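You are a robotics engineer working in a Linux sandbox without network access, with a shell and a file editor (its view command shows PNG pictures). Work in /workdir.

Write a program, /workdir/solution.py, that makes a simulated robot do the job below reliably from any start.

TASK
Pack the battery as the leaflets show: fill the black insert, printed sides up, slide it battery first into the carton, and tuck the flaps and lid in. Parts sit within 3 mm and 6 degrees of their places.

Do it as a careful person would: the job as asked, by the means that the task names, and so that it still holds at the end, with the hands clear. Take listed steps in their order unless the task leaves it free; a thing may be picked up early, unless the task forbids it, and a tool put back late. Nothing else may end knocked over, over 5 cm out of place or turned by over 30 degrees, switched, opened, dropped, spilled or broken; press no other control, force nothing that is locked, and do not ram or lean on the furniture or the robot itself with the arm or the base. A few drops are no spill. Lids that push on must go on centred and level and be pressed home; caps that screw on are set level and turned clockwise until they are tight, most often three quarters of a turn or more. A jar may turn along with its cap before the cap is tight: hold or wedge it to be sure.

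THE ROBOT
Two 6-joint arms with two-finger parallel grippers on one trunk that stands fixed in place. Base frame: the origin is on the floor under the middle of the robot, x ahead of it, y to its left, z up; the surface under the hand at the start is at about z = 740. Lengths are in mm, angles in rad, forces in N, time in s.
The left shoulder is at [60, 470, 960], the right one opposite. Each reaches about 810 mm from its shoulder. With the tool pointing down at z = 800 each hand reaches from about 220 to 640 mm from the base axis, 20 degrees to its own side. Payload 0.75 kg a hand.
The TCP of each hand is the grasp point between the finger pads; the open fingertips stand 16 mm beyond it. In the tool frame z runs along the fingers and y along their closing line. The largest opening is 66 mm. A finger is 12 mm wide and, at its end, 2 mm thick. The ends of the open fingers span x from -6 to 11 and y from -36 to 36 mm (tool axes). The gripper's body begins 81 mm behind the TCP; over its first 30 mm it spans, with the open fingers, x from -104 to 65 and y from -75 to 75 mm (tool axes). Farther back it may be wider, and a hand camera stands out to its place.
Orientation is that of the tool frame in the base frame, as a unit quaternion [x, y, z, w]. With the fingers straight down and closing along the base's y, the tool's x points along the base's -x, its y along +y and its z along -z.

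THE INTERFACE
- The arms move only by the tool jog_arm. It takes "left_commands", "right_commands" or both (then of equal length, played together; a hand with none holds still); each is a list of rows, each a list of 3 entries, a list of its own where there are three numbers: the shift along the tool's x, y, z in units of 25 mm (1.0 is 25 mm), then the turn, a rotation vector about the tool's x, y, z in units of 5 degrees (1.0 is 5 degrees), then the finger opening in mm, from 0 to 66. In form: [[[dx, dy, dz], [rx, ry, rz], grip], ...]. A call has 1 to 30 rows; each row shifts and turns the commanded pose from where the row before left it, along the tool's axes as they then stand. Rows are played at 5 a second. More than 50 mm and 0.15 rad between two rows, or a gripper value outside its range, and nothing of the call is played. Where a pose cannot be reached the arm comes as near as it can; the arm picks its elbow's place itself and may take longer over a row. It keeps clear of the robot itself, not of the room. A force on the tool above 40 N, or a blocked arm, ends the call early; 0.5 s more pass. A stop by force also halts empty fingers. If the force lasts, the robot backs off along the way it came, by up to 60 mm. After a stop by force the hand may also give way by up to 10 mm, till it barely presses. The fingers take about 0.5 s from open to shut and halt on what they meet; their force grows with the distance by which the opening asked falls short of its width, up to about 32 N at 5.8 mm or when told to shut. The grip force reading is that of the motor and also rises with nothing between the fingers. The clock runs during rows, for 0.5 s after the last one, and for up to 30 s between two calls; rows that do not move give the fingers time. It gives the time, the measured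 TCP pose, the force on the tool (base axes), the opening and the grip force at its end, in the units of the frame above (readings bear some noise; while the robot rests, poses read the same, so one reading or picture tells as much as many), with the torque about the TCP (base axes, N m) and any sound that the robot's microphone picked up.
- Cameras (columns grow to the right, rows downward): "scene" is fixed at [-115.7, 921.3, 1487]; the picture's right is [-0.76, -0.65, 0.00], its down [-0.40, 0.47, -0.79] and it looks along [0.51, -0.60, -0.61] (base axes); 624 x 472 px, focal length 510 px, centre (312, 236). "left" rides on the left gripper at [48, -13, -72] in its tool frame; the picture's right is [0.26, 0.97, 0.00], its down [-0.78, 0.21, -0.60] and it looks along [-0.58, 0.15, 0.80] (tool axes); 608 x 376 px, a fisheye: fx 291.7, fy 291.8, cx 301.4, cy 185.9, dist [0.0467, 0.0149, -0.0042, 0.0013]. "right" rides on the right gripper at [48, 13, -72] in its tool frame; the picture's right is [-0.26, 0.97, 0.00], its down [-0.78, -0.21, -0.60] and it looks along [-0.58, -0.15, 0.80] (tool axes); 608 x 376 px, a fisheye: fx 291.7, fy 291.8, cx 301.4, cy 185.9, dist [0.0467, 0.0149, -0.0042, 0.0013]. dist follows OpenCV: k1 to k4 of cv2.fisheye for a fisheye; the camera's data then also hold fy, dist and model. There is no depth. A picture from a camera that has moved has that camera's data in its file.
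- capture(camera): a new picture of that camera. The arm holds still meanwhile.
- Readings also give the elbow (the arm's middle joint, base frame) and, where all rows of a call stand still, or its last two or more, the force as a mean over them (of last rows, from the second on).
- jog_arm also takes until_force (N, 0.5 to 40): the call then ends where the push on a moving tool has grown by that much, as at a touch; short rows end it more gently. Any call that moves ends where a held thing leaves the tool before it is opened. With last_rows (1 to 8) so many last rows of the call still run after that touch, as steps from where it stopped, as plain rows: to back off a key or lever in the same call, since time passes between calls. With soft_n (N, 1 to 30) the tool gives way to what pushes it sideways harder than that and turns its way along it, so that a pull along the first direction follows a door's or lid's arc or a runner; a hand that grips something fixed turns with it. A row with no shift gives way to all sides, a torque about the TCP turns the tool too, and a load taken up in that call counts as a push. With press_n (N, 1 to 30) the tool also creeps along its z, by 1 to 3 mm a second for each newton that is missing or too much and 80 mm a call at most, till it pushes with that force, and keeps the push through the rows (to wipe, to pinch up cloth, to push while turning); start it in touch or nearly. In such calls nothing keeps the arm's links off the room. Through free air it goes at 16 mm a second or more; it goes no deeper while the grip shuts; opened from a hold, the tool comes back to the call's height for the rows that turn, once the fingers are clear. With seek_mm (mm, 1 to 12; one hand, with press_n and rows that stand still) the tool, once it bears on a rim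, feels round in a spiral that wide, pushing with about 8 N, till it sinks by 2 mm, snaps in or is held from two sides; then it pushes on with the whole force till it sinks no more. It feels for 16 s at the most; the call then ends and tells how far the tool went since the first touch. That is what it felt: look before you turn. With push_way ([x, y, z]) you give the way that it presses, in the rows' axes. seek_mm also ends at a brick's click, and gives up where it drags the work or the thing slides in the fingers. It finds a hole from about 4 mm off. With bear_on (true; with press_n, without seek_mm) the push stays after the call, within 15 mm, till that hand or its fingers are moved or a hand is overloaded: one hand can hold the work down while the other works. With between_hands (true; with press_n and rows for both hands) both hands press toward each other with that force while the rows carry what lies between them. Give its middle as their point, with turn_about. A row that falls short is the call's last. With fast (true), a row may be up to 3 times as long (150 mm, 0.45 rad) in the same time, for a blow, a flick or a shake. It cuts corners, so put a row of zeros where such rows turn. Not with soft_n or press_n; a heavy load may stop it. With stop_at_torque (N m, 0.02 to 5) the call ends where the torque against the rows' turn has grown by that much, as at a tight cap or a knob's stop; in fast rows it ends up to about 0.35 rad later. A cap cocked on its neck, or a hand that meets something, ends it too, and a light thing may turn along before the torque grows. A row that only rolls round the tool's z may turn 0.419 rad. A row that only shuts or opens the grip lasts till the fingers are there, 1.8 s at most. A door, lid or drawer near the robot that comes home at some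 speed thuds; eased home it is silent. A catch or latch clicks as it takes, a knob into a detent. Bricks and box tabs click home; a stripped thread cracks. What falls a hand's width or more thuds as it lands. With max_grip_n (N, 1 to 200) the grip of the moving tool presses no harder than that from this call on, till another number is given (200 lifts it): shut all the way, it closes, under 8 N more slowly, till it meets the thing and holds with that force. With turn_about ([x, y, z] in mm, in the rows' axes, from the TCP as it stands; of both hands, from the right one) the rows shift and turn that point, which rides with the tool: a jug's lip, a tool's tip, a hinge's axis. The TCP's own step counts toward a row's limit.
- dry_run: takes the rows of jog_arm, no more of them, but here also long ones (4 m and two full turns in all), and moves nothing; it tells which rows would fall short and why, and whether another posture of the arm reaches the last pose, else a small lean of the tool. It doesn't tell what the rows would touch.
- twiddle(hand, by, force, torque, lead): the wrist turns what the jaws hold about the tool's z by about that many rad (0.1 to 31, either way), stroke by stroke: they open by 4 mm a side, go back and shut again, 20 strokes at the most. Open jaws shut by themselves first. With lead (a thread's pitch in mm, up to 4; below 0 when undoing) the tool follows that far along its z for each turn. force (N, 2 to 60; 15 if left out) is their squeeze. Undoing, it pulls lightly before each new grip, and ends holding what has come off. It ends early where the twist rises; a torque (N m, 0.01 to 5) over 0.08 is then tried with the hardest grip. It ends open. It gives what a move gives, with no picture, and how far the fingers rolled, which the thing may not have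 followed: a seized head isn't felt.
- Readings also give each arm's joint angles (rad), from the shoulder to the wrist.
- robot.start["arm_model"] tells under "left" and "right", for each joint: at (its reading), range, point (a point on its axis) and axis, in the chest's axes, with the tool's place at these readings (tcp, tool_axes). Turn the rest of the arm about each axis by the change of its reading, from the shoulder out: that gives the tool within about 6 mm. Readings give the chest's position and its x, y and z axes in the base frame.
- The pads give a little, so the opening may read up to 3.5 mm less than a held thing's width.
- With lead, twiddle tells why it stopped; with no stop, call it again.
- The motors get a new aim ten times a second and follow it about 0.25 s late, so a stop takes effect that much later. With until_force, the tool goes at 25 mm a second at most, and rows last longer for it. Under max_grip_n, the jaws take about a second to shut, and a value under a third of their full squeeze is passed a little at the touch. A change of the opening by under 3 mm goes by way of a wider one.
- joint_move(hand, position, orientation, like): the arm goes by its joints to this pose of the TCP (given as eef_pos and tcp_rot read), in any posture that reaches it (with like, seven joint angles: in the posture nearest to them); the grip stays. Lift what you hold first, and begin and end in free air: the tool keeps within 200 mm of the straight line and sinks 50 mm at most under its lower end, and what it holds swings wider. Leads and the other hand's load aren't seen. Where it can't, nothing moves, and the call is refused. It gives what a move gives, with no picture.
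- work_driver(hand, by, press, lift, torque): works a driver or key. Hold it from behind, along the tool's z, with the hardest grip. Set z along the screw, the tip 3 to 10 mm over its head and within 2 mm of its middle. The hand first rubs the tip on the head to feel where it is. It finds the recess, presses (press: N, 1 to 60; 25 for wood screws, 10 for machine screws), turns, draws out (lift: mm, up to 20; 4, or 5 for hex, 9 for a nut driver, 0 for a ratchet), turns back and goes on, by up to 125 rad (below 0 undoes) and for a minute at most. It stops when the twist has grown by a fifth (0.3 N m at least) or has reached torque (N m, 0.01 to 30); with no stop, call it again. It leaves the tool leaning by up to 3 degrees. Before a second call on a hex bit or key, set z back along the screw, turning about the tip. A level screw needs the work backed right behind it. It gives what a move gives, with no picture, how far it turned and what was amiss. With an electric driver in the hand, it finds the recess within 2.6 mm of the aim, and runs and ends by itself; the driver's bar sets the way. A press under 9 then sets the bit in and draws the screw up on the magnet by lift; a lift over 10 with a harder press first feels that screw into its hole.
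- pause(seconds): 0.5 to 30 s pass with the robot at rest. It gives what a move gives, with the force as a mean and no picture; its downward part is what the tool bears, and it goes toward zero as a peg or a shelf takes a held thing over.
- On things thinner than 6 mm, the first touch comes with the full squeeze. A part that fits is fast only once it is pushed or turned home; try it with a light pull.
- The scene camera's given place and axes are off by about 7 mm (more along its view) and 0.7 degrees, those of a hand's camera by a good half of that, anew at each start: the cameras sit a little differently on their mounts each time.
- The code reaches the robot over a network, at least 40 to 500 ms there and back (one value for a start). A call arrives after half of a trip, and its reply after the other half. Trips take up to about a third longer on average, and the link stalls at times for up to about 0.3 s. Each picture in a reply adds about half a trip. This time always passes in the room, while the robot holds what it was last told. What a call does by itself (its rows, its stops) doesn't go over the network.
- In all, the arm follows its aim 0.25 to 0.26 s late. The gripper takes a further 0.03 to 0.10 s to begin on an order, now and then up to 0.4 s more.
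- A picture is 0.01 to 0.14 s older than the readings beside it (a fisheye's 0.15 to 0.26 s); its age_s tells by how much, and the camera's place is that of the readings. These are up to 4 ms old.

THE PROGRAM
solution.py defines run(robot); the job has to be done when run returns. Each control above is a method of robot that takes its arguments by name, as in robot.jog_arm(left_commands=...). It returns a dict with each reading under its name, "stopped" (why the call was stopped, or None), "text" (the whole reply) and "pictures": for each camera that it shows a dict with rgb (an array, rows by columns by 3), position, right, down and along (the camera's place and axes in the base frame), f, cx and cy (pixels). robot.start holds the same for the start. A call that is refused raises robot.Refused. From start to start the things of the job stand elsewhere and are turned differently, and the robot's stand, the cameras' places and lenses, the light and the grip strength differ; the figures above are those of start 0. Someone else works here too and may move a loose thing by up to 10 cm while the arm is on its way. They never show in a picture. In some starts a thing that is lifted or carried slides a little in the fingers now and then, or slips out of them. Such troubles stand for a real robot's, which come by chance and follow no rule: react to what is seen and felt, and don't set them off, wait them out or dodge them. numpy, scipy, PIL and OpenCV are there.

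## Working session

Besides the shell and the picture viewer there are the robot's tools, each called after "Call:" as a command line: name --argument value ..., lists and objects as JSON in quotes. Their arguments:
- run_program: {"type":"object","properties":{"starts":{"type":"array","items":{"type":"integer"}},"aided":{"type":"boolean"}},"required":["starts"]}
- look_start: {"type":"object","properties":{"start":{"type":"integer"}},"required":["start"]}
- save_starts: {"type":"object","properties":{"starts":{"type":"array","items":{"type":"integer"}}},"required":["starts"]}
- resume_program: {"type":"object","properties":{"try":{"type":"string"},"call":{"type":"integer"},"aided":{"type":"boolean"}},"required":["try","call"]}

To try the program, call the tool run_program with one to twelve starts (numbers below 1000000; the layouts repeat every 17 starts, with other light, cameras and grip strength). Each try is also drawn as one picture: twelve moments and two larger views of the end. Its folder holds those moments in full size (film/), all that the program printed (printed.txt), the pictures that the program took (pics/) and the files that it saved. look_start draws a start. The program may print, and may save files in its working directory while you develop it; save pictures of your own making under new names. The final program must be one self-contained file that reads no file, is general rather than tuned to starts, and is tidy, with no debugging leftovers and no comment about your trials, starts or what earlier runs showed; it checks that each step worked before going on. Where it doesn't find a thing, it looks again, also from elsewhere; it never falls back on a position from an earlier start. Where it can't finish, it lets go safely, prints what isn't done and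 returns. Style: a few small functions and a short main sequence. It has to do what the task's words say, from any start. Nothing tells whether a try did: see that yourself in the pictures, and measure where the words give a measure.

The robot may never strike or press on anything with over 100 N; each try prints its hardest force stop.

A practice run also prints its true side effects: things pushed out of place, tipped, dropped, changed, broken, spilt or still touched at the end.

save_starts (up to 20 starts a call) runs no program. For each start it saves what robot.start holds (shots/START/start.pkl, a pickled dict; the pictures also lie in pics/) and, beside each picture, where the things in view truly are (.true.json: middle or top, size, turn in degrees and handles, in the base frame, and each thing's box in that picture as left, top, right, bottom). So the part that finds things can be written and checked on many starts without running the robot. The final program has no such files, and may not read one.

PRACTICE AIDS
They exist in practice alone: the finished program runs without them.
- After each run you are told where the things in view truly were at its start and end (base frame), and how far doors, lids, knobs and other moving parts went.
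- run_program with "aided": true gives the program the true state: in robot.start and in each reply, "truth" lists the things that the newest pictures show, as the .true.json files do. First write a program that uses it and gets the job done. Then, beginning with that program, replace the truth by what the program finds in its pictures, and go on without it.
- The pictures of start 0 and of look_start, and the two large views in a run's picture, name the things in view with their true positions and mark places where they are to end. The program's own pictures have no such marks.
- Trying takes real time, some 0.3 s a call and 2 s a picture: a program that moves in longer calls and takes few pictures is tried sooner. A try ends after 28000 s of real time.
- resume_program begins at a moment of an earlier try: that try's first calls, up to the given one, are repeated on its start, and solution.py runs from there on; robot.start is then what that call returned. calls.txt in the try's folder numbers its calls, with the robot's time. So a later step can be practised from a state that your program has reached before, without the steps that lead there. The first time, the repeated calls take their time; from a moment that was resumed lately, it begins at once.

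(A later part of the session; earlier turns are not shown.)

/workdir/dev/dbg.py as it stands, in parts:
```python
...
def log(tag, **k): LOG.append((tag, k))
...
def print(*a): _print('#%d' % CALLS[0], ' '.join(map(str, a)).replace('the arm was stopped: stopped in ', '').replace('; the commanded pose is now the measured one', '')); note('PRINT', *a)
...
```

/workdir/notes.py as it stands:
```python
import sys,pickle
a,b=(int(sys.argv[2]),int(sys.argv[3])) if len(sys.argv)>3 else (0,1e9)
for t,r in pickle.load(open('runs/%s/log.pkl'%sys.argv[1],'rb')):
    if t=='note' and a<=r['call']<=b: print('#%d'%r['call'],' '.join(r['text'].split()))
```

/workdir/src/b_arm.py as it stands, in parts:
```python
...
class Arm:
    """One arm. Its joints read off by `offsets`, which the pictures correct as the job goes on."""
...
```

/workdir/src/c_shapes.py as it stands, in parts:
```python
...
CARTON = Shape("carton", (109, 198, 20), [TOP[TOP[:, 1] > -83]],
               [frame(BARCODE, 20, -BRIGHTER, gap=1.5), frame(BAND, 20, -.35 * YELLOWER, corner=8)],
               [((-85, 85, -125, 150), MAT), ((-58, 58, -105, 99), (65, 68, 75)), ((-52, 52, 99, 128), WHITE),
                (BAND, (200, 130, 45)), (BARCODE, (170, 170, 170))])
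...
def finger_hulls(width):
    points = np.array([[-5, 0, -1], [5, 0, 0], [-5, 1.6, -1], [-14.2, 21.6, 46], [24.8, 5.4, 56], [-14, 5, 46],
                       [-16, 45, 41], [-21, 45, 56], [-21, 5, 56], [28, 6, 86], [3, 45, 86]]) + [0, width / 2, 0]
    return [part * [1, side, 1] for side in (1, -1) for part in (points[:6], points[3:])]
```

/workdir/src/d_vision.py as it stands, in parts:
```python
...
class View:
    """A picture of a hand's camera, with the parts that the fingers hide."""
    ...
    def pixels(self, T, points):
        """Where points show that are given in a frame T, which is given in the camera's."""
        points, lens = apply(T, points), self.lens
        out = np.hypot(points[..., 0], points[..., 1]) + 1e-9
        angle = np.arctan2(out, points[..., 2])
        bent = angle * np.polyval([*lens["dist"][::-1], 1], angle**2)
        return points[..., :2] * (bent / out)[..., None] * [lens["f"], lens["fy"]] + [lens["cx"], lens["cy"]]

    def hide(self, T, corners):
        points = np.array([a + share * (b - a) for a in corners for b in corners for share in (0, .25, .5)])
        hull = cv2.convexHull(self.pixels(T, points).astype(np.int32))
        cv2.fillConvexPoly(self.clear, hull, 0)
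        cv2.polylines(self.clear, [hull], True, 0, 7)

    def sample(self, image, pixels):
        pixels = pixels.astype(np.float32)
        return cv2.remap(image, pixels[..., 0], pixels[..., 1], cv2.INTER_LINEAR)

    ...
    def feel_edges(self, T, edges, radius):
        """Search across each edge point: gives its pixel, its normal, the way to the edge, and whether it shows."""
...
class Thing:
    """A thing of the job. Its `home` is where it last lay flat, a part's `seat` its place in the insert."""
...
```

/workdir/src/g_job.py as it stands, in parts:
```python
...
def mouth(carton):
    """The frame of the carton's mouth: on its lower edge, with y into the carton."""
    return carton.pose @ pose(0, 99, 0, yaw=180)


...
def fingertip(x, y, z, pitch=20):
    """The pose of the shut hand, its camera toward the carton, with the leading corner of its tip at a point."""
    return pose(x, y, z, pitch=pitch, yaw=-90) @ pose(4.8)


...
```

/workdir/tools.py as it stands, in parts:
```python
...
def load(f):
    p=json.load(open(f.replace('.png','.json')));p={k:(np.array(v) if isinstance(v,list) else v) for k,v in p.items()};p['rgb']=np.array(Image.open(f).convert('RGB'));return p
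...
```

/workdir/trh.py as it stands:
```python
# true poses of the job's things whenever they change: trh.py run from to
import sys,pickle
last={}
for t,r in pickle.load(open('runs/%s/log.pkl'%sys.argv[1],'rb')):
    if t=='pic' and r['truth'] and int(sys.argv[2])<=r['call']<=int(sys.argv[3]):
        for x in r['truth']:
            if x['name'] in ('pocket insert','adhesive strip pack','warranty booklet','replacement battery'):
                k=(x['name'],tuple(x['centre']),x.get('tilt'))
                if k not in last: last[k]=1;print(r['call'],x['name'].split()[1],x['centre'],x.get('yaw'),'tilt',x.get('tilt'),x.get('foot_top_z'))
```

View /workdir/v/a.png

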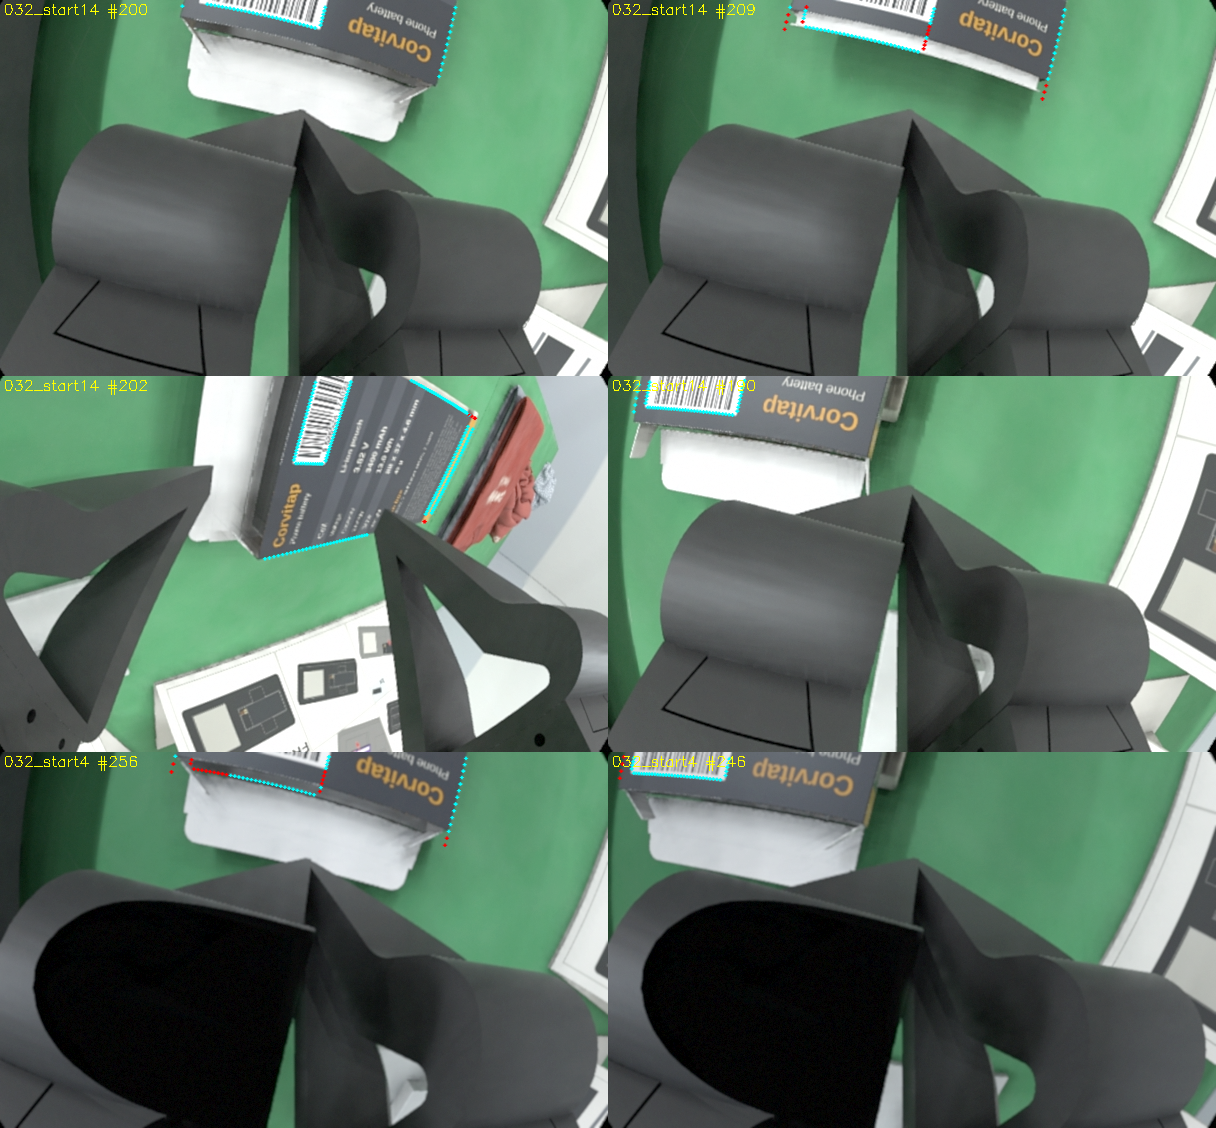

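```bash
cd /workdir; python3 notes.py 032_start8 169 450 | grep -v "track\|ADOPT" | cut -c1-210; python3 trh.py 032_start8 169 330 | grep insert
```

```text
#169 misfit battery True [ 0.06 -0.48 0. -1.05 -1.26 -0.45] 0.84 80/95
#184 settle 5 [-0.35 -0.12 0.64] [-0.03 0.01 0.12]
#186 fingers (10.600000000000001, 200) w 16.2 [-0. 0.01 0. ] F 23.9
#186 GRASP left insert level [339.47 62.93 739.46 -0.01 0.08 -83.26] grip [ 12.3 0. 9.62 0. 5. -90. ] got [12.31 0.05 10.76]
#187 jog_arm stopped in row 6 (left hand): the held thing left the tool; the commanded p []
#189 fingers (15.6,) w 15.8 [ 0.2 -0.38 0.01] F 0.1
#192 fingers (66,) w 65.9 [-0.1 0.18 0. ] F 0.1
#192 PRINT Trying again: the arm was stopped: stopped in row 6 (left hand): the held thing left the tool; the commanded pose is now the measured one
#198 misfit battery True [-1.14 -0.97 0. -0.25 0.14 -0.02] 0.94 89/95
#199 misfit booklet True [-0.59 -0.47 -0. 0.38 2.24 0.03] 1.00 164/164
#213 settle 3 [0.16 0.49 1.03] [0.23 0.16 0.05]
#215 fingers (10.600000000000001, 200) w 10.6 [ 0.14 -0.26 1.54] F 0.1
#215 GRASP left insert level [337.51 64.14 739.9 -0.01 0.02 -82.37] grip [12.3 0. 9.62 0. 5. 90. ] got [12.27 0.78 14.08]
#217 hold insert w 10.6 0.75 127/154 [ 0.28 0.47 -0.22 -0.06 0.07 0.19] hand [12.27 0.78 14.08 -0.1 5.07 90.12]
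#219 fingers (15.6,) w 15.9 [-0.13 0.17 0.01] F 0.1
#222 fingers (66,) w 65.7 [1.38 0.56 1.9 ] F 0.0
#222 PRINT Trying again: the insert is not held
#234 misfit battery True [ 0.83 -0.77 0. 0.54 0.1 -0.09] 0.97 93/95
#235 misfit booklet True [ 0.65 -0.5 -0. -0.4 0.79 0.11] 1.00 164/164
#248 settle 2 [ 0.38 0.16 -0.4 ] [-0.04 0.11 -0.06]
#250 fingers (10.600000000000001, 200) w 15.7 [ 0.4 -0.66 0.51] F 24.1
#250 GRASP left insert level [337.88 63.14 739.4 0.01 -0.04 -82.4 ] grip [ 12.3 0. 9.62 0. 5. -90. ] got [12.23 0.31 12.69]
#251 jog_arm stopped in row 4 (left hand): the held thing left the tool; the commanded p []
#253 fingers (15.4,) w 15.4 [0. 0. 0.] F 0.0
#256 fingers (66,) w 65.9 [ 0.28 -1.16 2.51] F 0.1
#256 PRINT Trying again: the arm was stopped: stopped in row 4 (left hand): the held thing left the tool; the commanded pose is now the measured one
#264 misfit battery True [ 0.49 -0.96 0. -0.04 0.14 -0.15] 0.86 85/95
#265 misfit booklet True [-0.69 -0.56 -0. 0.57 2.41 0.26] 1.00 164/164
#282 settle 6 [ 0.18 0.3 -0.49] [0.15 0.13 0.05]
#284 fingers (10.600000000000001, 200) w 10.8 [ 0.34 -0.5 2.55] F 0.4
#284 GRASP left insert level [337.91 62.68 739.64 -0.02 0.02 -82.4 ] grip [12.3 0. 9.62 0. 5. 90. ] got [12.15 1.4 14.27]
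#286 hold insert w 10.7 0.76 125/151 [-0.88 -0.12 -0.3 -0.12 0.15 0.22] hand [12.15 1.4 14.27 -0.58 4.81 90.11]
#288 fingers (15.7,) w 15.8 [-0.54 0.68 0.03] F 0.0
#291 fingers (66,) w 65.4 [0.58 0.19 1.99] F 0.1
#291 PRINT Trying again: the insert is not held
#293 misfit battery True [ 0.64 -0.59 0. 0.4 1.56 0.07] 0.95 93/95
#294 misfit booklet True [ 1.06 -0.23 0. 0.64 1.55 0.28] 1.00 144/144
#308 settle 3 [ 0.03 -0.49 -0.58] [ 0.18 -0.34 0.54]
#310 fingers (10.600000000000001, 200) w 16.0 [-0.4 0.78 -0.04] F 24.0
#310 GRASP left insert level [337.52 60.3 739.78 0.01 -0.02 -82.25] grip [ 12.3 0. 9.62 0. 5. -90. ] got [12.25 0.23 11.98]
#311 jog_arm stopped in row 4 (left hand): the held thing left the tool; the commanded p []
#313 fingers (15.3,) w 15.3 [-0.3 0.46 -1.27] F 0.0
#316 fingers (66,) w 65.8 [-0.21 0.37 -0. ] F 0.0
#316 PRINT Trying again: the arm was stopped: stopped in row 4 (left hand): the held thing left the tool; the commanded pose is now the measured one
#340 misfit battery True [ 0.19 -0.78 0. 0.17 -0.07 -0.18] 0.85 84/95
#341 misfit booklet False [ 4.82 -0.25 0. -0.87 -2.13 2.11] 1.00 164/164
#359 settle 8 [-0.24 0.35 -1.16] [-0.09 -0.23 -0.15]
#361 fingers (50, 10) w 55.5 [1.86 2.76 0.18] F 9.0
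#361 GRASP right booklet astray [346.13 6.46 750.07 -0.3 -6.68 -79.8 ] grip [ 0. 0. -0.17 0. 10. -90. ] got [0.05 2.02 3.74]
#363 hold booklet w 55.5 0.96 141/146 [-0. 1.95 1.02 0.12 0.48 -0.65] hand [ 0.03 0.07 2.72 -0.3 10.39 -89.32]
#365 hold booklet w 55.5 0.96 137/146 [-0.04 -0.08 -0.14 -0.04 0.13 -0.04] hand [ 0.06 0.15 2.86 -0.17 10.43 -89.26]
#367 fingers (60.5,) w 60.1 [0.97 0.32 0.2 ] F 0.1
#369 fingers (66,) w 66.2 [0. 0. 0.] F 0.1
#375 misfit strip pack True [-0.18 0.62 -0. 0.12 0.41 1.16] 1.00 146/146
#376 misfit strip pack True [-0.65 -0.31 -0. 0.55 0.79 0.88] 1.00 146/146
#391 settle 7 [ 0.57 0.4 -0.55] [ 0.22 -0.07 -0.08]
#393 fingers (50, 10) w 55.3 [-0.28 -0.41 0.51] F 9.2
#393 GRASP right booklet level [470.97 -23.15 760.95 -0.11 0.04 -83.68] grip [ 0. 0. -0.17 0. -10. 90. ] got [0. 0.08 1.13]
#395 hold booklet w 55.3 0.97 138/143 [ 0.02 0.58 0.88 0.17 0.33 -0.04] hand [-0.02 -0.5 0.26 -0.26 -9.81 90.04]
#397 hold booklet w 55.3 0.84 118/143 [-0.05 -0.16 0.1 0.03 0.07 0. ] hand [ 0.03 -0.34 0.16 -0.34 -9.78 90.05]
#399 hold booklet w 55.3 0.76 117/144 [ 0.04 0.21 -0.09 -0.18 -0.11 -0.05] hand [-0.01 -0.55 0.25 -0.22 -9.96 90.08]
#405 settle 5 [ 1.15 0.79 -0.42] [ 0.15 -0.29 0.24]
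#406 fingers (60.3,) w 60.3 [-0.33 0.15 -0.05] F 0.0
#408 fingers (66,) w 65.9 [-0.51 0.23 -0.08] F 0.0
#409 misfit booklet True [ 0.97 0.32 -0.01 -0.16 0.37 0.45] 1.00 161/163
#428 settle 7 [ 0.7 -0.17 -0.08] [-0.07 -0.23 -0.08]
#430 fingers (10.600000000000001, 200) w 16.0 [0. 0. 0.] F 23.6
#430 GRASP left insert level [338.47 60.83 739.27 -0.09 -0.09 -81.59] grip [12.3 0. 9.62 0. 5. 90. ] got [12.28 -0.1 10.52]
#432 hold insert w 16.0 0.96 83/91 [-0.12 0.24 -0.17 -0.01 0.33 0.16] hand [12.33 -0.39 10.76 -0.46 4.98 89.9 ]
#436 hold insert w 16.0 1.00 91/92 [ 0.15 0.37 -0.16 -0.29 0.08 0.24] hand [12.17 -0.86 10.93 -0.54 4.7 89.65]
#438 hold insert w 16.0 1.00 90/91 [ 0.02 0.06 -0.06 -0.09 0.01 0.12] hand [12.14 -0.96 10.99 -0.55 4.6 89.53]
#440 hold insert w 16.0 0.92 85/92 [ 0.04 0.02 0.02 -0.01 0.03 -0.02] hand [12.1 -0.97 10.97 -0.58 4.59 89.55]
#441 settle 0 [ 0.04 -0.4 -0.58] [-0. 0.09 0.04]
#442 slide 9 1 [ 1.2 1. -0.47 -0.01 -0.15 -0.16]
#443 slide 45 1 [-1.17 -0.54 -0.23 0.05 0.04 0.09]
#444 slide 88 1 [ 0.75 -0.61 0.23 0.03 0.05 0.12]
#445 fingers (21.0,) w 21.3 [ 0.04 -0.82 0.44] F 0.0
#447 fingers (66,) w 65.6 [-0.04 -0.51 0.7 ] F 0.1
169 insert [335.0, 61.0, 747.0] -83.0 tilt 0 [740.0, 754.0]
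193 insert [335.0, 63.0, 747.0] -82.0 tilt 0 [740.0, 754.0]
217 insert [335.0, 62.0, 747.0] -82.0 tilt 0 [740.0, 754.0]
286 insert [335.0, 60.0, 747.0] -82.0 tilt 0 [740.0, 754.0]
317 insert [334.0, 61.0, 747.0] -82.0 tilt 0 [740.0, 754.0]
```

```bash
cd /workdir; for r in runs/03[12]_start* runs/029_start* runs/030_start*; do python3 notes.py ${r#runs/} | grep -A3 "GRASP.*insert" | grep -v "track" | grep -B1 -A2 "hold insert\|jog_arm" | grep "GRASP\|hold\|jog_arm" | cut -c1-170 | awk -v r=${r#runs/} '{print r, $0}'; done | grep -v "^--" | awk '/GRASP/{g=$0;n=0;next} {if(n==0){sub(/level \[[^]]*\]/,"",g); print g " || " $3,$4,$5,$6,$7, $(NF-5),$(NF-4),$(NF-3),$(NF-2),$(NF-1)}; n++}' | cut -c1-200
```

```text
032_start10 #190 GRASP left insert  grip [12.3 0. 9.62 0. 5. 90. ] got [12.27 0.21 10.84] || hold insert w 16.1 1.00 -0.03 11.1 -0.26 4.16 89.9
032_start11 #38 GRASP right insert  grip [ 12.3 0. 10.03 0. 10. -90. ] got [12.35 0.32 9.11] || hold insert w 16.3 0.98 12.2 0.87 8.88 0.21 9.68
032_start13 #45 GRASP left insert  grip [12.3 10. 10.84 0. 20. 90. ] got [12.34 9.35 11.48] || hold insert w 16.1 0.46 [12.34 9.35 11.48 0.21 20.23
032_start13 #78 GRASP left insert  grip [ 12.3 0. 10.03 0. -10. -90. ] got [12.32 -0.28 9.95] || hold insert w 16.3 0.95 12.4 -0.53 9.3 -0.15 -9.29
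032_start13 #222 GRASP left insert  grip [12.3 0. 9.62 0. 5. 90. ] got [12.33 -0.43 10.82] || hold insert w 16.1 1.00 [12.04 0.27 11.1 -0.15 4.51
032_start14 #27 GRASP left insert  grip [12.3 0. 10.03 0. 10. 90. ] got [12.27 0.33 9.73] || hold insert w 15.9 1.00 [12.26 0.25 8.78 -0.67 10.07
032_start14 #166 GRASP left insert  grip [ 12.3 0. 9.62 0. 5. -90. ] got [12.29 0.07 10.6 ] || hold insert w 16.1 1.00 12.23 0.13 10.62 0.06 5.01
032_start15 #30 GRASP left insert  grip [12.3 0. 10.03 0. 10. 90. ] got [12.33 -0.06 10.72] || hold insert w 16.1 1.00 [12.53 -0.99 10.08 0.23 10.
032_start15 #191 GRASP left insert  grip [ 12.3 0. 9.62 0. 5. -90. ] got [12.29 0.33 10.53] || hold insert w 15.8 1.00 12.33 -0.41 10.59 0.04 5.17
032_start3 #35 GRASP left insert  grip [12.3 10. 10.03 0. 10. 90. ] got [12.28 10.06 9.6 ] || hold insert w 16.0 1.00 [12.22 9.58 9.13 -0.23 9.6
032_start3 #189 GRASP left insert  grip [ 12.3 0. 9.62 0. 5. -90. ] got [12.23 0.37 11.57] || hold insert w 15.9 1.00 12.29 0.48 10.95 0.04 4.97
032_start4 #30 GRASP left insert  grip [12.3 10. 10.03 0. 10. 90. ] got [12.24 10.35 10.24] || hold insert w 16.2 1.00 9.87 10.49 -0.82 10.22 90.
032_start4 #204 GRASP left insert  grip [ 12.3 0. 9.62 0. 5. -90. ] got [12.28 0.62 11.11] || hold insert w 16.1 1.00 12.26 0.43 10.83 -0.1 4.9
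032_start8 #31 GRASP left insert  grip [12.3 0. 10.03 0. 10. 90. ] got [12.29 0.23 9.47] || hold insert w 16.1 1.00 [12.14 -1.28 9.61 -0.56 9.36
032_start8 #186 GRASP left insert  grip [ 12.3 0. 9.62 0. 5. -90. ] got [12.31 0.05 10.76] || jog_arm stopped in row 6 the tool; the commanded p
032_start8 #215 GRASP left insert  grip [12.3 0. 9.62 0. 5. 90. ] got [12.27 0.78 14.08] || hold insert w 10.6 0.75 [12.27 0.78 14.08 -0.1 5.07
032_start8 #250 GRASP left insert  grip [ 12.3 0. 9.62 0. 5. -90. ] got [12.23 0.31 12.69] || jog_arm stopped in row 4 the tool; the commanded p
032_start8 #284 GRASP left insert  grip [12.3 0. 9.62 0. 5. 90. ] got [12.15 1.4 14.27] || hold insert w 10.7 0.76 [12.15 1.4 14.27 -0.58 4.81
032_start8 #310 GRASP left insert  grip [ 12.3 0. 9.62 0. 5. -90. ] got [12.25 0.23 11.98] || jog_arm stopped in row 4 the tool; the commanded p
032_start8 #430 GRASP left insert  grip [12.3 0. 9.62 0. 5. 90. ] got [12.28 -0.1 10.52] || hold insert w 16.0 0.96 -0.39 10.76 -0.46 4.98 89.9
```

```bash
cd /workdir; cat fl.py; python3 fl.py 032_start8 180 186; python3 fl.py 032_start8 208 215;  python3 fl.py 032_start8 245 250; python3 notes.py 032_start8 169 250 | grep "track l insert"; python3 - <<'E'
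import pickle
for t,r in pickle.load(open('runs/032_start8/log.pkl','rb')):
    if t=='pic' and r['call'] in (169,193,217,286,317,341):
        print(r['call'],[(x['name'].split()[1],x['centre'],x['tilt'],x['foot_top_z']) for x in r['truth'] if x['name'] in ('pocket insert','adhesive strip pack','warranty booklet','replacement battery')])
    if t=='call' and r['call'] in (184,185,186,187,213,214,215): print(r['call'],[l for l in r['text'].split('\n') if 'left' in l and ('force' in l or 'pos' in l)])
E
```

```text
import sys,pickle,numpy as np
np.set_printoptions(precision=1,suppress=True,linewidth=200)
for t,r in pickle.load(open('runs/%s/log.pkl'%sys.argv[1],'rb')):
    if t=='follow' and int(sys.argv[2])<=r['call']<=int(sys.argv[3]): print(r['call'],r['side'][0],r['n'],'miss',(r['path'][-1]-r['q'])*1000,'trim',r['trim'][0]*1000)
180 l 1 miss [ 0.9  2.2  0.1 -0.5  5.2  3.1] trim [-2.9 -0.2  0.9  0.2  0.  -4. ]
181 l 1 miss [-1.1  2.2 -1.9  2.5  2.2 -1.9] trim [-2.7  0.3  0.9  0.2  1.  -3.3]
182 l 1 miss [-1.1 -0.8 -1.9  0.5 -1.8 -1.9] trim [-2.9  0.7  0.9  0.2  1.5 -3.7]
183 l 1 miss [ 0.9  1.2 -1.9 -0.5 -1.8  3.1] trim [-3.1  0.6  0.6  0.3  1.1 -4.1]
185 l 4 miss [-0.4  2.5 -0.4  0.1 -3.6 -1.2] trim [-2.9  0.8  0.2  0.3  0.7 -3.5]
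208 l 6 miss [ 1.7  2.2  1.   0.4 -9.2  1.2] trim [-1.1 -0.1  1.1  0.6 -0.3 -3.6]
210 l 5 miss [ 1.  -4.5  4.8 -1.9 -8.3  0.1] trim [-0.8  0.4  1.3  0.7 -2.1 -3.4]
211 l 1 miss [-1.  -2.5  2.8  0.1  0.7  0.1] trim [-0.6 -0.5  2.3  0.3 -3.8 -3.4]
214 l 4 miss [-1.6  4.6  2.2  1.7 -5.8  0.4] trim [-0.8 -1.   2.9  0.3 -3.6 -3.4]
246 l 5 miss [ 0.1 -4.   2.2 -4.7  0.8  0.7] trim [ 0.8  0.3 -1.9 -1.8 -2.5 -0.2]
247 l 1 miss [ 0.1  1.   0.2 -2.7  3.8  0.7] trim [ 0.8 -0.5 -1.5 -2.7 -2.3 -0. ]
248 l 1 miss [ 0.1 -1.   0.2 -2.7  0.8  0.7] trim [ 0.8 -0.3 -1.4 -3.3 -1.6  0.1]
249 l 3 miss [ 0.7  4.3  1.6  0.9 -2.   0.4] trim [ 0.8 -0.5 -1.4 -3.8 -1.4  0.3]
#169 track l insert True 0.98 210/230 [0.92 1.07 0.59 0.18 0.06 0.42]
#176 track l insert True 1.00 172/172 [ 0.04 -0.47 -0.34 0.05 -0.05 0.41]
#178 track l insert True 0.99 141/145 [ 0.9 0.5 0.32 0.07 -0.1 -0.05]
#197 track l insert True 1.00 206/206 [ 0.11 -0. -0.36 0.03 -0. -0.06]
#197 track l insert True 1.00 206/206 [ 0.01 -0. -0.09 0.01 -0.02 -0. ]
#198 track l insert True 1.00 206/206 [ 0.07 -0. -0.09 0.02 -0.02 -0.03]
#198 track l insert True 1.00 206/206 [ 0.02 -0. -0.07 0.02 -0.02 -0.02]
#199 track l insert True 1.00 206/206 [ 0.05 0.01 -0.01 0.01 -0.03 -0. ]
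#199 track l insert True 1.00 206/206 [ 0.01 0.01 0.01 0.01 -0.02 0. ]
#207 track l insert True 0.94 169/176 [-0.45 0.17 -0.66 -0.17 0.13 -0.06]
#209 track l insert True 0.75 127/154 [ 0.28 0.47 -0.22 -0.06 0.07 0.19]
#233 track l insert True 0.97 236/241 [ 0.22 0.01 -0.88 0.02 -0.03 0.01]
#233 track l insert True 0.97 236/241 [-0.12 0.02 -0.36 -0. -0.02 -0.01]
#234 track l insert True 1.00 223/223 [-0.34 -0.14 -0.41 -0.01 -0.01 -0. ]
#234 track l insert True 1.00 223/223 [-0.1 -0. -0.21 -0. -0.02 -0. ]
#235 track l insert True 0.99 222/223 [-0.31 -0.21 -0.34 -0.01 0.01 -0.04]
#235 track l insert True 0.99 222/223 [-0.08 -0.01 -0.16 -0. -0. -0.03]
#243 track l insert True 1.00 171/171 [ 0.16 0.62 -0.48 0.08 0.04 0.2 ]
#245 track l insert True 1.00 142/143 [ 0.11 -0.32 0.57 0.12 -0.08 -0.06]
169 [('insert', [335.0, 61.0, 747.0], 0, [740.0, 754.0]), ('battery', [330.0, 101.0, 749.0], 0, [747.0, 752.0]), ('booklet', [341.0, 12.0, 749.0], 0, [747.0, 750.0]), ('strip', [324.0, 9.0, 745.0], 0, [744.0, 746.0])]
184 ['left_eef_pos: [335.0, 54.2, 768.8]', 'left_wrist_force: [-3.9, 6.9, 0.9]', 'left_grasp_force: 0.0']
185 ['left_eef_pos: [335.6, 55.0, 765.4]', 'left_wrist_force: [-2.0, 4.8, 1.2]', 'left_grasp_force: 0.1']
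186 ['left_eef_pos: [335.7, 54.8, 765.6]', 'left_wrist_force: [-2.2, 2.7, -0.2]', 'left_mean force: [-1.86, 3.3, -0.14]', 'left_grasp_force: 23.9']
187 ['left_eef_pos: [335.7, 55.1, 780.5]', 'left_wrist_force: [1.2, -2.1, -0.2]', 'left_grasp_force: 0.0', 'stopped in row 6 (left hand): the held thing left the tool; the commanded pose is now the measured one']
193 [('insert', [335.0, 63.0, 747.0], 0, [740.0, 754.0]), ('battery', [328.0, 104.0, 749.0], 0, [747.0, 752.0]), ('booklet', [341.0, 14.0, 750.0], 2, [747.0, 752.0]), ('strip', [324.0, 16.0, 747.0], 4, [744.0, 749.0])]
213 ['left_eef_pos: [343.1, 57.7, 768.8]', 'left_wrist_force: [-0.3, 1.4, -0.3]', 'left_grasp_force: 0.2']
214 ['left_eef_pos: [343.4, 56.8, 767.7]', 'left_wrist_force: [-1.9, 4.3, 2.3]', 'left_grasp_force: 0.0']
215 ['left_eef_pos: [343.7, 56.2, 769.6]', 'left_wrist_force: [-1.1, 3.1, 1.3]', 'left_mean force: [-2.19, 3.56, 1.33]', 'left_grasp_force: 0.1']
217 [('insert', [335.0, 62.0, 747.0], 0, [740.0, 754.0]), ('battery', [329.0, 101.0, 749.0], 0, [747.0, 752.0]), ('booklet', [341.0, 12.0, 750.0], 2, [747.0, 752.0]), ('strip', [324.0, 13.0, 747.0], 4, [744.0, 749.0])]
286 [('insert', [335.0, 60.0, 747.0], 0, [740.0, 754.0]), ('battery', [329.0, 99.0, 749.0], 0, [747.0, 752.0]), ('booklet', [342.0, 10.0, 750.0], 2, [747.0, 752.0]), ('strip', [324.0, 10.0, 747.0], 4, [744.0, 749.0])]
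317 [('insert', [334.0, 61.0, 747.0], 0, [740.0, 754.0]), ('battery', [328.0, 100.0, 749.0], 0, [747.0, 752.0]), ('booklet', [343.0, 7.0, 752.0], 7, [747.0, 757.0]), ('strip', [324.0, 9.0, 745.0], 0, [744.0, 746.0]), ('strip', [360.0, 14.0, 745.0], 0, [744.0, 746.0])]
341 [('insert', [334.0, 61.0, 747.0], 0, [740.0, 754.0]), ('battery', [328.0, 100.0, 749.0], 0, [747.0, 752.0]), ('booklet', [343.0, 7.0, 752.0], 7, [747.0, 757.0]), ('strip', [324.0, 9.0, 745.0], 0, [744.0, 746.0])]
```

```bash
cd /workdir; python3 notes.py 032_start11 20 130 | grep -v "track" | cut -c1-230; python3 trh.py 032_start11 0 130 | grep -v "batt\|book"; cat t29.py
```

```text
#36 settle 1 [-0.24 0.55 -0.31] [-0.04 -0.01 0.2 ]
#38 fingers (10.600000000000001, 200) w 16.3 [ 1.11 -0.95 1.07] F 25.9
#38 GRASP right insert level [393.93 -64.61 740.26 -0.03 0.16 89.91] grip [ 12.3 0. 10.03 0. 10. -90. ] got [12.35 0.32 9.11]
#40 hold insert w 16.3 0.98 96/98 [ 0.07 -0.42 0.33 0.61 0.51 -0.15] hand [ 12.2 0.87 8.88 0.21 9.68 -89.89]
#43 hold insert w 16.3 0.95 88/100 [-0.05 0.45 0.07 -1.09 0.15 -0.15] hand [ 12.22 0.28 8.85 0.36 10.77 -89.72]
#45 fingers (21.3,) w 21.4 [-0.94 0.7 0. ] F 0.0
#47 fingers (66,) w 65.9 [0. 0. 0.] F 0.1
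#59 settle 3 [-0.13 0.33 0.21] [-0.08 -0.18 0.01]
#61 fingers (42, 10) w 47.5 [ 0.33 -0.98 0.3 ] F 8.5
#61 GRASP left strip pack level [594.44 79.44 760.8 0. -0. -96.87] grip [ 0. 0. 1.41 0. 33. -90. ] got [-0.01 1.41 2.37]
#63 hold strip pack w 47.5 1.00 129/129 [-0.26 -0.23 -0.44 -0.08 -0.1 -0.02] hand [ 0.26 1.64 2.81 0.17 33.32 -89.81]
#65 hold strip pack w 47.5 1.00 129/129 [ 0.07 0.02 -0.46 -1.04 -0.1 0.07] hand [ 0.19 1.57 3.29 0.05 34.36 -89.94]
#67 hold strip pack w 47.5 1.00 129/129 [ 0.02 0.01 -0.12 -0.18 -0.08 0.02] hand [ 0.18 1.54 3.42 -0.05 34.54 -90.02]
#74 settle 6 [0.23 0.39 0.68] [-0.27 0.3 -0.21]
#75 fingers (52.5,) w 51.5 [-0.09 -0.93 -0.44] F 0.1
#77 fingers (66,) w 53.1 [-0.01 1.01 -0.52] F 0.1
#78 misfit strip pack False [ 3.81 -0.26 0. -1.66 -0.03 -0.35] 0.36 51/146
#81 fingers (66,) w 53.3 [-0.63 0.36 0.34] F 0.1
#81 PRINT Trying again: the strip pack does not lie in its pocket
#112 PRINT Trying again: the strip pack was not found
3 insert [389.0, -64.0, 747.0] 91.0 tilt 0 [740.0, 754.0]
3 strip [528.0, 88.0, 761.0] -96.0 tilt 0 [760.0, 762.0]
3 strip [587.0, 81.0, 761.0] -96.0 tilt 0 [760.0, 762.0]
40 insert [389.0, -65.0, 762.0] 91.0 tilt 0 [754.0, 769.0]
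43 insert [404.0, 11.0, 757.0] -95.0 tilt 1 [749.0, 765.0]
48 insert [404.0, 12.0, 747.0] -95.0 tilt 0 [740.0, 754.0]
63 strip [588.0, 80.0, 776.0] -96.0 tilt 0 [775.0, 777.0]
65 strip [416.0, -43.0, 776.0] -95.0 tilt 0 [775.0, 778.0]
67 strip [419.0, -38.0, 758.0] -94.0 tilt 1 [757.0, 760.0]
78 insert [403.0, 14.0, 770.0] -94.0 tilt 0 [763.0, 777.0]
78 strip [417.0, -38.0, 768.0] -94.0 tilt 0 [767.0, 769.0]
82 insert [387.0, 19.0, 847.0] -94.0 tilt 3 [836.0, 859.0]
82 strip [401.0, -32.0, 843.0] -94.0 tilt 3 [841.0, 845.0]
86 insert [464.0, -18.0, 930.0] -180.0 tilt 1 [921.0, 939.0]
86 strip [414.0, -36.0, 929.0] -180.0 tilt 1 [927.0, 930.0]
88 insert [483.0, 23.0, 930.0] -179.0 tilt 1 [921.0, 939.0]
88 strip [434.0, 4.0, 929.0] -179.0 tilt 1 [928.0, 931.0]
90 insert [342.0, -20.0, 932.0] -180.0 tilt 1 [923.0, 941.0]
90 strip [292.0, -39.0, 931.0] -180.0 tilt 1 [929.0, 932.0]
92 insert [422.0, 122.0, 931.0] -180.0 tilt 1 [922.0, 940.0]
92 strip [373.0, 103.0, 930.0] -180.0 tilt 1 [928.0, 931.0]
94 insert [364.0, 218.0, 933.0] -180.0 tilt 1 [925.0, 941.0]
94 strip [314.0, 199.0, 932.0] -180.0 tilt 1 [930.0, 933.0]
96 insert [520.0, 241.0, 930.0] -179.0 tilt 1 [922.0, 939.0]
96 strip [471.0, 222.0, 929.0] -179.0 tilt 1 [928.0, 931.0]
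98 insert [342.0, 419.0, 932.0] -180.0 tilt 1 [924.0, 941.0]
98 strip [293.0, 400.0, 931.0] -180.0 tilt 1 [930.0, 933.0]
100 insert [419.0, 437.0, 933.0] 180.0 tilt 0 [926.0, 941.0]
100 strip [369.0, 419.0, 932.0] 180.0 tilt 0 [931.0, 933.0]
102 insert [498.0, 497.0, 933.0] 180.0 tilt 1 [925.0, 941.0]
102 strip [448.0, 478.0, 932.0] 180.0 tilt 1 [930.0, 933.0]
105 insert [501.0, -21.0, 933.0] 179.0 tilt 1 [925.0, 941.0]
105 strip [451.0, -39.0, 932.0] 179.0 tilt 1 [930.0, 933.0]
107 insert [461.0, -63.0, 935.0] 179.0 tilt 1 [926.0, 943.0]
107 strip [411.0, -81.0, 934.0] 179.0 tilt 1 [932.0, 935.0]
109 insert [522.0, 20.0, 931.0] 180.0 tilt 1 [922.0, 939.0]
109 strip [473.0, 2.0, 929.0] 180.0 tilt 1 [928.0, 931.0]
111 insert [460.0, 58.0, 934.0] 180.0 tilt 1 [926.0, 943.0]
111 strip [411.0, 40.0, 933.0] 180.0 tilt 1 [932.0, 935.0]
113 insert [502.0, 59.0, 934.0] 180.0 tilt 1 [926.0, 942.0]
113 strip [452.0, 41.0, 933.0] 180.0 tilt 1 [932.0, 934.0]
115 insert [459.0, -22.0, 935.0] 180.0 tilt 1 [926.0, 943.0]
115 strip [409.0, -40.0, 934.0] 180.0 tilt 1 [933.0, 935.0]
117 insert [481.0, 19.0, 935.0] 180.0 tilt 1 [927.0, 943.0]
117 strip [432.0, 0.0, 934.0] 180.0 tilt 1 [933.0, 935.0]
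119 insert [339.0, -22.0, 935.0] 180.0 tilt 1 [925.0, 944.0]
119 strip [289.0, -40.0, 934.0] 180.0 tilt 1 [932.0, 936.0]
121 insert [422.0, 118.0, 936.0] 180.0 tilt 1 [928.0, 944.0]
121 strip [372.0, 99.0, 935.0] 180.0 tilt 1 [934.0, 936.0]
123 insert [360.0, 217.0, 935.0] 180.0 tilt 1 [927.0, 943.0]
123 strip [310.0, 199.0, 934.0] 180.0 tilt 1 [932.0, 935.0]
125 insert [519.0, 240.0, 933.0] 180.0 tilt 1 [925.0, 942.0]
125 strip [469.0, 222.0, 932.0] 180.0 tilt 1 [931.0, 934.0]
127 insert [340.0, 417.0, 934.0] 180.0 tilt 1 [927.0, 942.0]
127 strip [290.0, 398.0, 933.0] 180.0 tilt 1 [932.0, 934.0]
129 insert [417.0, 435.0, 936.0] 179.0 tilt 1 [929.0, 944.0]
129 strip [367.0, 417.0, 935.0] 179.0 tilt 1 [934.0, 937.0]
# plans for all layouts
from t8 import *
for n,(i,r,k) in LAY.items():
    c=Cell(Replay());t0=time.time()
    c.insert.pose=pose(*i[:2],740,yaw=i[2]);c.rest.pose=pose(*r[:2],740,yaw=r[2]);c.carton.pose=pose(*k,770.5,yaw=180)
    c.parts=[Thing(s,c.rest.pose@st,seat) for s,st,seat in CONTENTS]
    for t in (c.insert,c.rest,c.carton,*c.parts): c.belief.forget(t,LEVEL)
    out=[]
    def pick(th,ways,goal):
        o=c.choose([c.fit_in(th,w) for w in ways],th.pose,goal);out.append(desc(o)+' z%.1f o%d'%(o[2].hand[2,3],o[2].opening));arm=o[1];arm.load=th;arm.width=o[2].width-.5;arm.hold=inv(o[2].hand)
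        out[-1]+=' r%.1f'%(c.release_pose(arm,goal)@arm.hold-goal)[2,3];arm.load=None;return arm
    c.pick=pick;c.put_down=lambda a,p:setattr(c.insert,'pose',p);c.sight=lambda *a:0;c.look=lambda a:0
    set_out_insert(c,c.parts);t1=time.time()-t0
    if not out: out.append('-')
    for p in c.parts: pick(p,GRIPS[p.shape],c.insert.pose@p.seat);p.seated=True
    pick(c.insert,FULL_GRIPS,entry(c.carton,87))
    print(n,'%.0fs'%t1,' | '.join(out),'%.2f'%c.left.slack(mouth(c.carton)@fingertip(0,-125,6,15)))
```

```bash
cd /workdir; for r in runs/03[12]_start* runs/029_start* runs/030_start*; do python3 notes.py ${r#runs/} | grep "misfit booklet\|left the tool" | cut -c1-120 | awk -v r=${r#runs/} '{print r, $0}'; done
```

```text
031_start10 #39 PRINT jog_arm stopped in row 6 (left hand): the held thing left the tool; the commanded p []
031_start10 #39 PRINT Trying again: the arm was stopped: stopped in row 6 (left hand): the held thing left the tool; the commanded p
031_start11 #142 misfit booklet [-0.15 1.06 -0. 0.85 -0.08 -0.08] 158/164
031_start14 #165 misfit booklet [ 0.08 0.05 0.01 0.19 -0.16 0.22] 162/164
031_start14 #235 PRINT jog_arm stopped in row 7 (left hand): the held thing left the tool; the commanded p []
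031_start14 #235 PRINT Trying again: the arm was stopped: stopped in row 7 (left hand): the held thing left the tool; the commanded 
031_start16 #92 misfit booklet [ 0.87 -0.17 0.01 -0.5 -0.28 -0.01] 116/118
031_start3 #56 PRINT jog_arm stopped in row 11 (right hand): the held thing left the tool; the commanded []
031_start3 #56 PRINT Trying again: the arm was stopped: stopped in row 11 (right hand): the held thing left the tool; the commanded
031_start7 #116 misfit booklet [ 0.05 -1.15 0. -0.38 -0.13 0.1 ] 146/149
031_start8 #31 PRINT jog_arm stopped in row 15 (left hand): the held thing left the tool; the commanded []
031_start8 #31 PRINT Trying again: the arm was stopped: stopped in row 15 (left hand): the held thing left the tool; the commanded 
031_start9 #128 misfit booklet [-0.09 -0.58 -0.01 0.4 -0.05 -0.16] 159/164
032_start10 #43 jog_arm stopped in row 14 (left hand): the held thing left the tool; the commanded []
032_start10 #48 PRINT Trying again: the arm was stopped: stopped in row 14 (left hand): the held thing left the tool; the commanded 
032_start10 #138 misfit booklet True [ 0.79 0.31 -0.01 0.19 1.26 -0.24] 0.98 162/164
032_start13 #175 misfit booklet True [ 0.66 -0.14 -0.01 0.1 -0.28 0.15] 0.98 157/159
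032_start14 #115 misfit booklet True [ 0.29 -0.24 0.02 -0.13 -0.49 0.07] 0.98 162/164
032_start15 #141 misfit booklet True [ 0.33 -0.02 0.02 0.88 -0.38 -0.16] 0.98 162/164
032_start3 #132 misfit booklet True [-0.22 0.12 0.01 -0.41 -0.06 -0. ] 0.98 161/164
032_start4 #155 misfit booklet True [ 0.52 -0.21 0.01 -0.4 -0.07 -0.09] 0.97 150/152
032_start8 #126 misfit booklet True [-0.4 -0.3 -0.01 -0.17 -0.41 -0.31] 0.99 161/164
032_start8 #187 jog_arm stopped in row 6 (left hand): the held thing left the tool; the commanded p []
032_start8 #192 PRINT Trying again: the arm was stopped: stopped in row 6 (left hand): the held thing left the tool; the commanded 
032_start8 #199 misfit booklet True [-0.59 -0.47 -0. 0.38 2.24 0.03] 1.00 164/164
032_start8 #235 misfit booklet True [ 0.65 -0.5 -0. -0.4 0.79 0.11] 1.00 164/164
032_start8 #251 jog_arm stopped in row 4 (left hand): the held thing left the tool; the commanded p []
032_start8 #256 PRINT Trying again: the arm was stopped: stopped in row 4 (left hand): the held thing left the tool; the commanded 
032_start8 #265 misfit booklet True [-0.69 -0.56 -0. 0.57 2.41 0.26] 1.00 164/164
032_start8 #294 misfit booklet True [ 1.06 -0.23 0. 0.64 1.55 0.28] 1.00 144/144
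032_start8 #311 jog_arm stopped in row 4 (left hand): the held thing left the tool; the commanded p []
032_start8 #316 PRINT Trying again: the arm was stopped: stopped in row 4 (left hand): the held thing left the tool; the commanded 
032_start8 #341 misfit booklet False [ 4.82 -0.25 0. -0.87 -2.13 2.11] 1.00 164/164
032_start8 #409 misfit booklet True [ 0.97 0.32 -0.01 -0.16 0.37 0.45] 1.00 161/163
030_start2 #120 misfit booklet [-0.3 -0.53 -0.01 0.75 -0.81 0.24] 162/164
030_start4 #77 PRINT jog_arm stopped in row 11 (left hand): the held thing left the tool; the commanded []
030_start4 #77 PRINT Trying again: the arm was stopped: stopped in row 11 (left hand): the held thing left the tool; the commanded 
030_start5 #93 misfit booklet [-0.28 0.17 -0.01 -0.75 -0.21 0.01] 161/161
```

```bash
cd /workdir; cat off.py ed.py | head -60; cat > t30.py <<'E'
from off import *
L=pickle.load(open('runs/032_start14/log.pkl','rb'))
r=[r for t,r in L if t=='pic' and r['call']==200][0]
arm=Arm(Rb,'left');v=View(arm,r['picture'])
for h in finger_hulls(0): v.hide(inv(arm.camera),h)
M=mouth(Thing(CARTON,np.eye(4)))
beside = np.array([[(side * (54 + out / 4), -out, z) for out in (8, 10, 12) for z in (9, 11, 13)] for side in (1, -1)])
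band=np.array([[(x, y, 19) for x in range(8, 44, 3)] for y in np.arange(-24,16,1.)])
for a in [(0,-28,40,20),(0,-28,60,20),(0,-28,70,25),(0,-30,80,25),(0,-35,80,30),(0,-20,80,20),(0,-25,90,20),(72,-8,35,20),(72,0,45,20),(72,5,45,25),(60,5,45,25),(-72,-8,35,20),(-72,5,45,25),(72,-8,35,30),(72,0,40,28)]:
    H=fingertip(*a);T=inv(M@H@arm.camera)
    *_,shows=v.feel_edges(T,CARTON.edges,2)
    c=lambda p:v.sample(v.clear,v.pixels(T@M,p)).mean()
    print(a,shows.sum(),'cam',(H@arm.camera)[:3,3].round(),'beside %.2f band %.2f'%(c(beside),c(band)))
E
python3 t30.py
```

```text
# offline helpers
from tools import pickle,save,tile,zoom,plot
import glob
for f in('a_core','b_arm','c_shapes','d_vision'): exec(open('src/%s.py'%f).read())
np.set_printoptions(precision=2,suppress=True,linewidth=200)
class Rb: start=pickle.load(open('/workdir/shots/0/start.pkl','rb'))
def pics(run): return [r for t,r in pickle.load(open('runs/%s/log.pkl'%run,'rb')) if t=='pic']
def mount(arm,view):
    T=inv(arm.camera);tw,known,met,shown=view.align(T,finger_edges(arm.width),arm.camera_doubt,min(24,2+8*arm.camera_doubt[0,0]**.5))
    if met>.5*shown: arm.camera=inv(T@motion(tw));arm.camera_doubt=inv(inv(arm.camera_doubt)+known)
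    return tw,met,shown
def mkview(arm,r,cal=False):
    if hasattr(arm,'last'): arm.travel+=norm(between(links(arm.side,arm.last)[-1],links(arm.side,r['q'])[-1])*[1,1,1,3,3,3])
    arm.last=arm.q=r['q'];arm.width=r['width'];v=View(arm,r['picture'])
    if cal: v.cal=mount(arm,v)
    for h in finger_hulls(arm.width): v.hide(inv(arm.camera),h)
    return v
NAMES={'insert':'pocket insert','parts rest':'parts rest','strip pack':'adhesive strip pack','booklet':'warranty booklet','battery':'replacement battery','carton':'open battery carton'}
def truths(P):
    T={}
    for r in P:
        for t in r['truth'] or []:
            if 'yaw' in t and not any(norm(u[:2,3]-t['centre'][:2])<3 for u in T.get(t['name'],[])): T.setdefault(t['name'],[]).append(pose(*t['centre'][:2],740 if t['name']=='parts rest' else t['foot_top_z'][0],yaw=t['yaw']))
    return T
def draw(view,T,edges,im=None,s=2):
    if im is None: im=cv2.resize(view.lens['rgb'],None,fx=s,fy=s,interpolation=cv2.INTER_CUBIC)
    at,n,way,shows=view.feel_edges(T,edges,2)
    for a,w in zip(at[shows],way[shows]): cv2.circle(im,tuple(((a+.5)*s*8-4).astype(int)),10,(0,255,255) if abs(w)<1 else (255,0,0),-1,cv2.LINE_AA,3)
    return im
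for f in sorted(glob.glob('src/[e-z]_*.py')): exec(open(f).read())
class Replay(Rb):
    def capture(s,camera): return {'pictures':{camera:s.r['picture']}}
def relook(cell,r):
    arm=getattr(cell,r['side']);cell.robot.r=r
    if hasattr(arm,'last'): arm.travel+=norm(between(links(arm.side,arm.last)[-1],links(arm.side,r['q'])[-1])*[1,1,1,3,3,3])
    arm.last=arm.q=r['q'];arm.width=r['width'];return cell.look(arm)
Replay.joint_move=lambda s,**k: Rb.start
def sub(p,*pairs):
    s=open(p).read()
    for a,b in zip(pairs[::2],pairs[1::2]):
        if isinstance(a,tuple):
            i=s.index(a[0]);j=s.index(a[1],i) if a[1] else len(s);s=s[:i]+b+s[j:]
        else:
            assert a in s,a
            s=s.replace(a,b)
    open(p,'w').write(s)
(0, -28, 40, 20) 58 cam [-13. -20. 136.] beside 1.00 band 1.00
(0, -28, 60, 20) 71 cam [-13. -20. 156.] beside 1.00 band 1.00
(0, -28, 70, 25) 108 cam [-13. -29. 167.] beside 1.00 band 1.00
(0, -30, 80, 25) 112 cam [-13. -31. 177.] beside 1.00 band 1.00
(0, -35, 80, 30) 114 cam [-13. -44. 176.] beside 1.00 band 1.00
(0, -20, 80, 20) 113 cam [-13. -12. 176.] beside 1.00 band 0.98
(0, -25, 90, 20) 113 cam [-13. -17. 186.] beside 1.00 band 1.00
(72, -8, 35, 20) 59 cam [ 59.  -0. 131.] beside 1.00 band 1.00
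(72, 0, 45, 20) 128 cam [ 59.   8. 141.] beside 0.89 band 0.89
(72, 5, 45, 25) 131 cam [ 59.   4. 142.] beside 0.50 band 0.70
(60, 5, 45, 25) 149 cam [ 47.   4. 142.] beside 0.50 band 0.69
(-72, -8, 35, 20) 117 cam [-85.  -0. 131.] beside 0.83 band 0.95
(-72, 5, 45, 25) 156 cam [-85.   4. 142.] beside 0.17 band 0.63
(72, -8, 35, 30) 92 cam [ 59. -17. 131.] beside 1.00 band 0.94
(72, 0, 40, 28) 95 cam [ 59.  -6. 136.] beside 0.50 band 0.78
```

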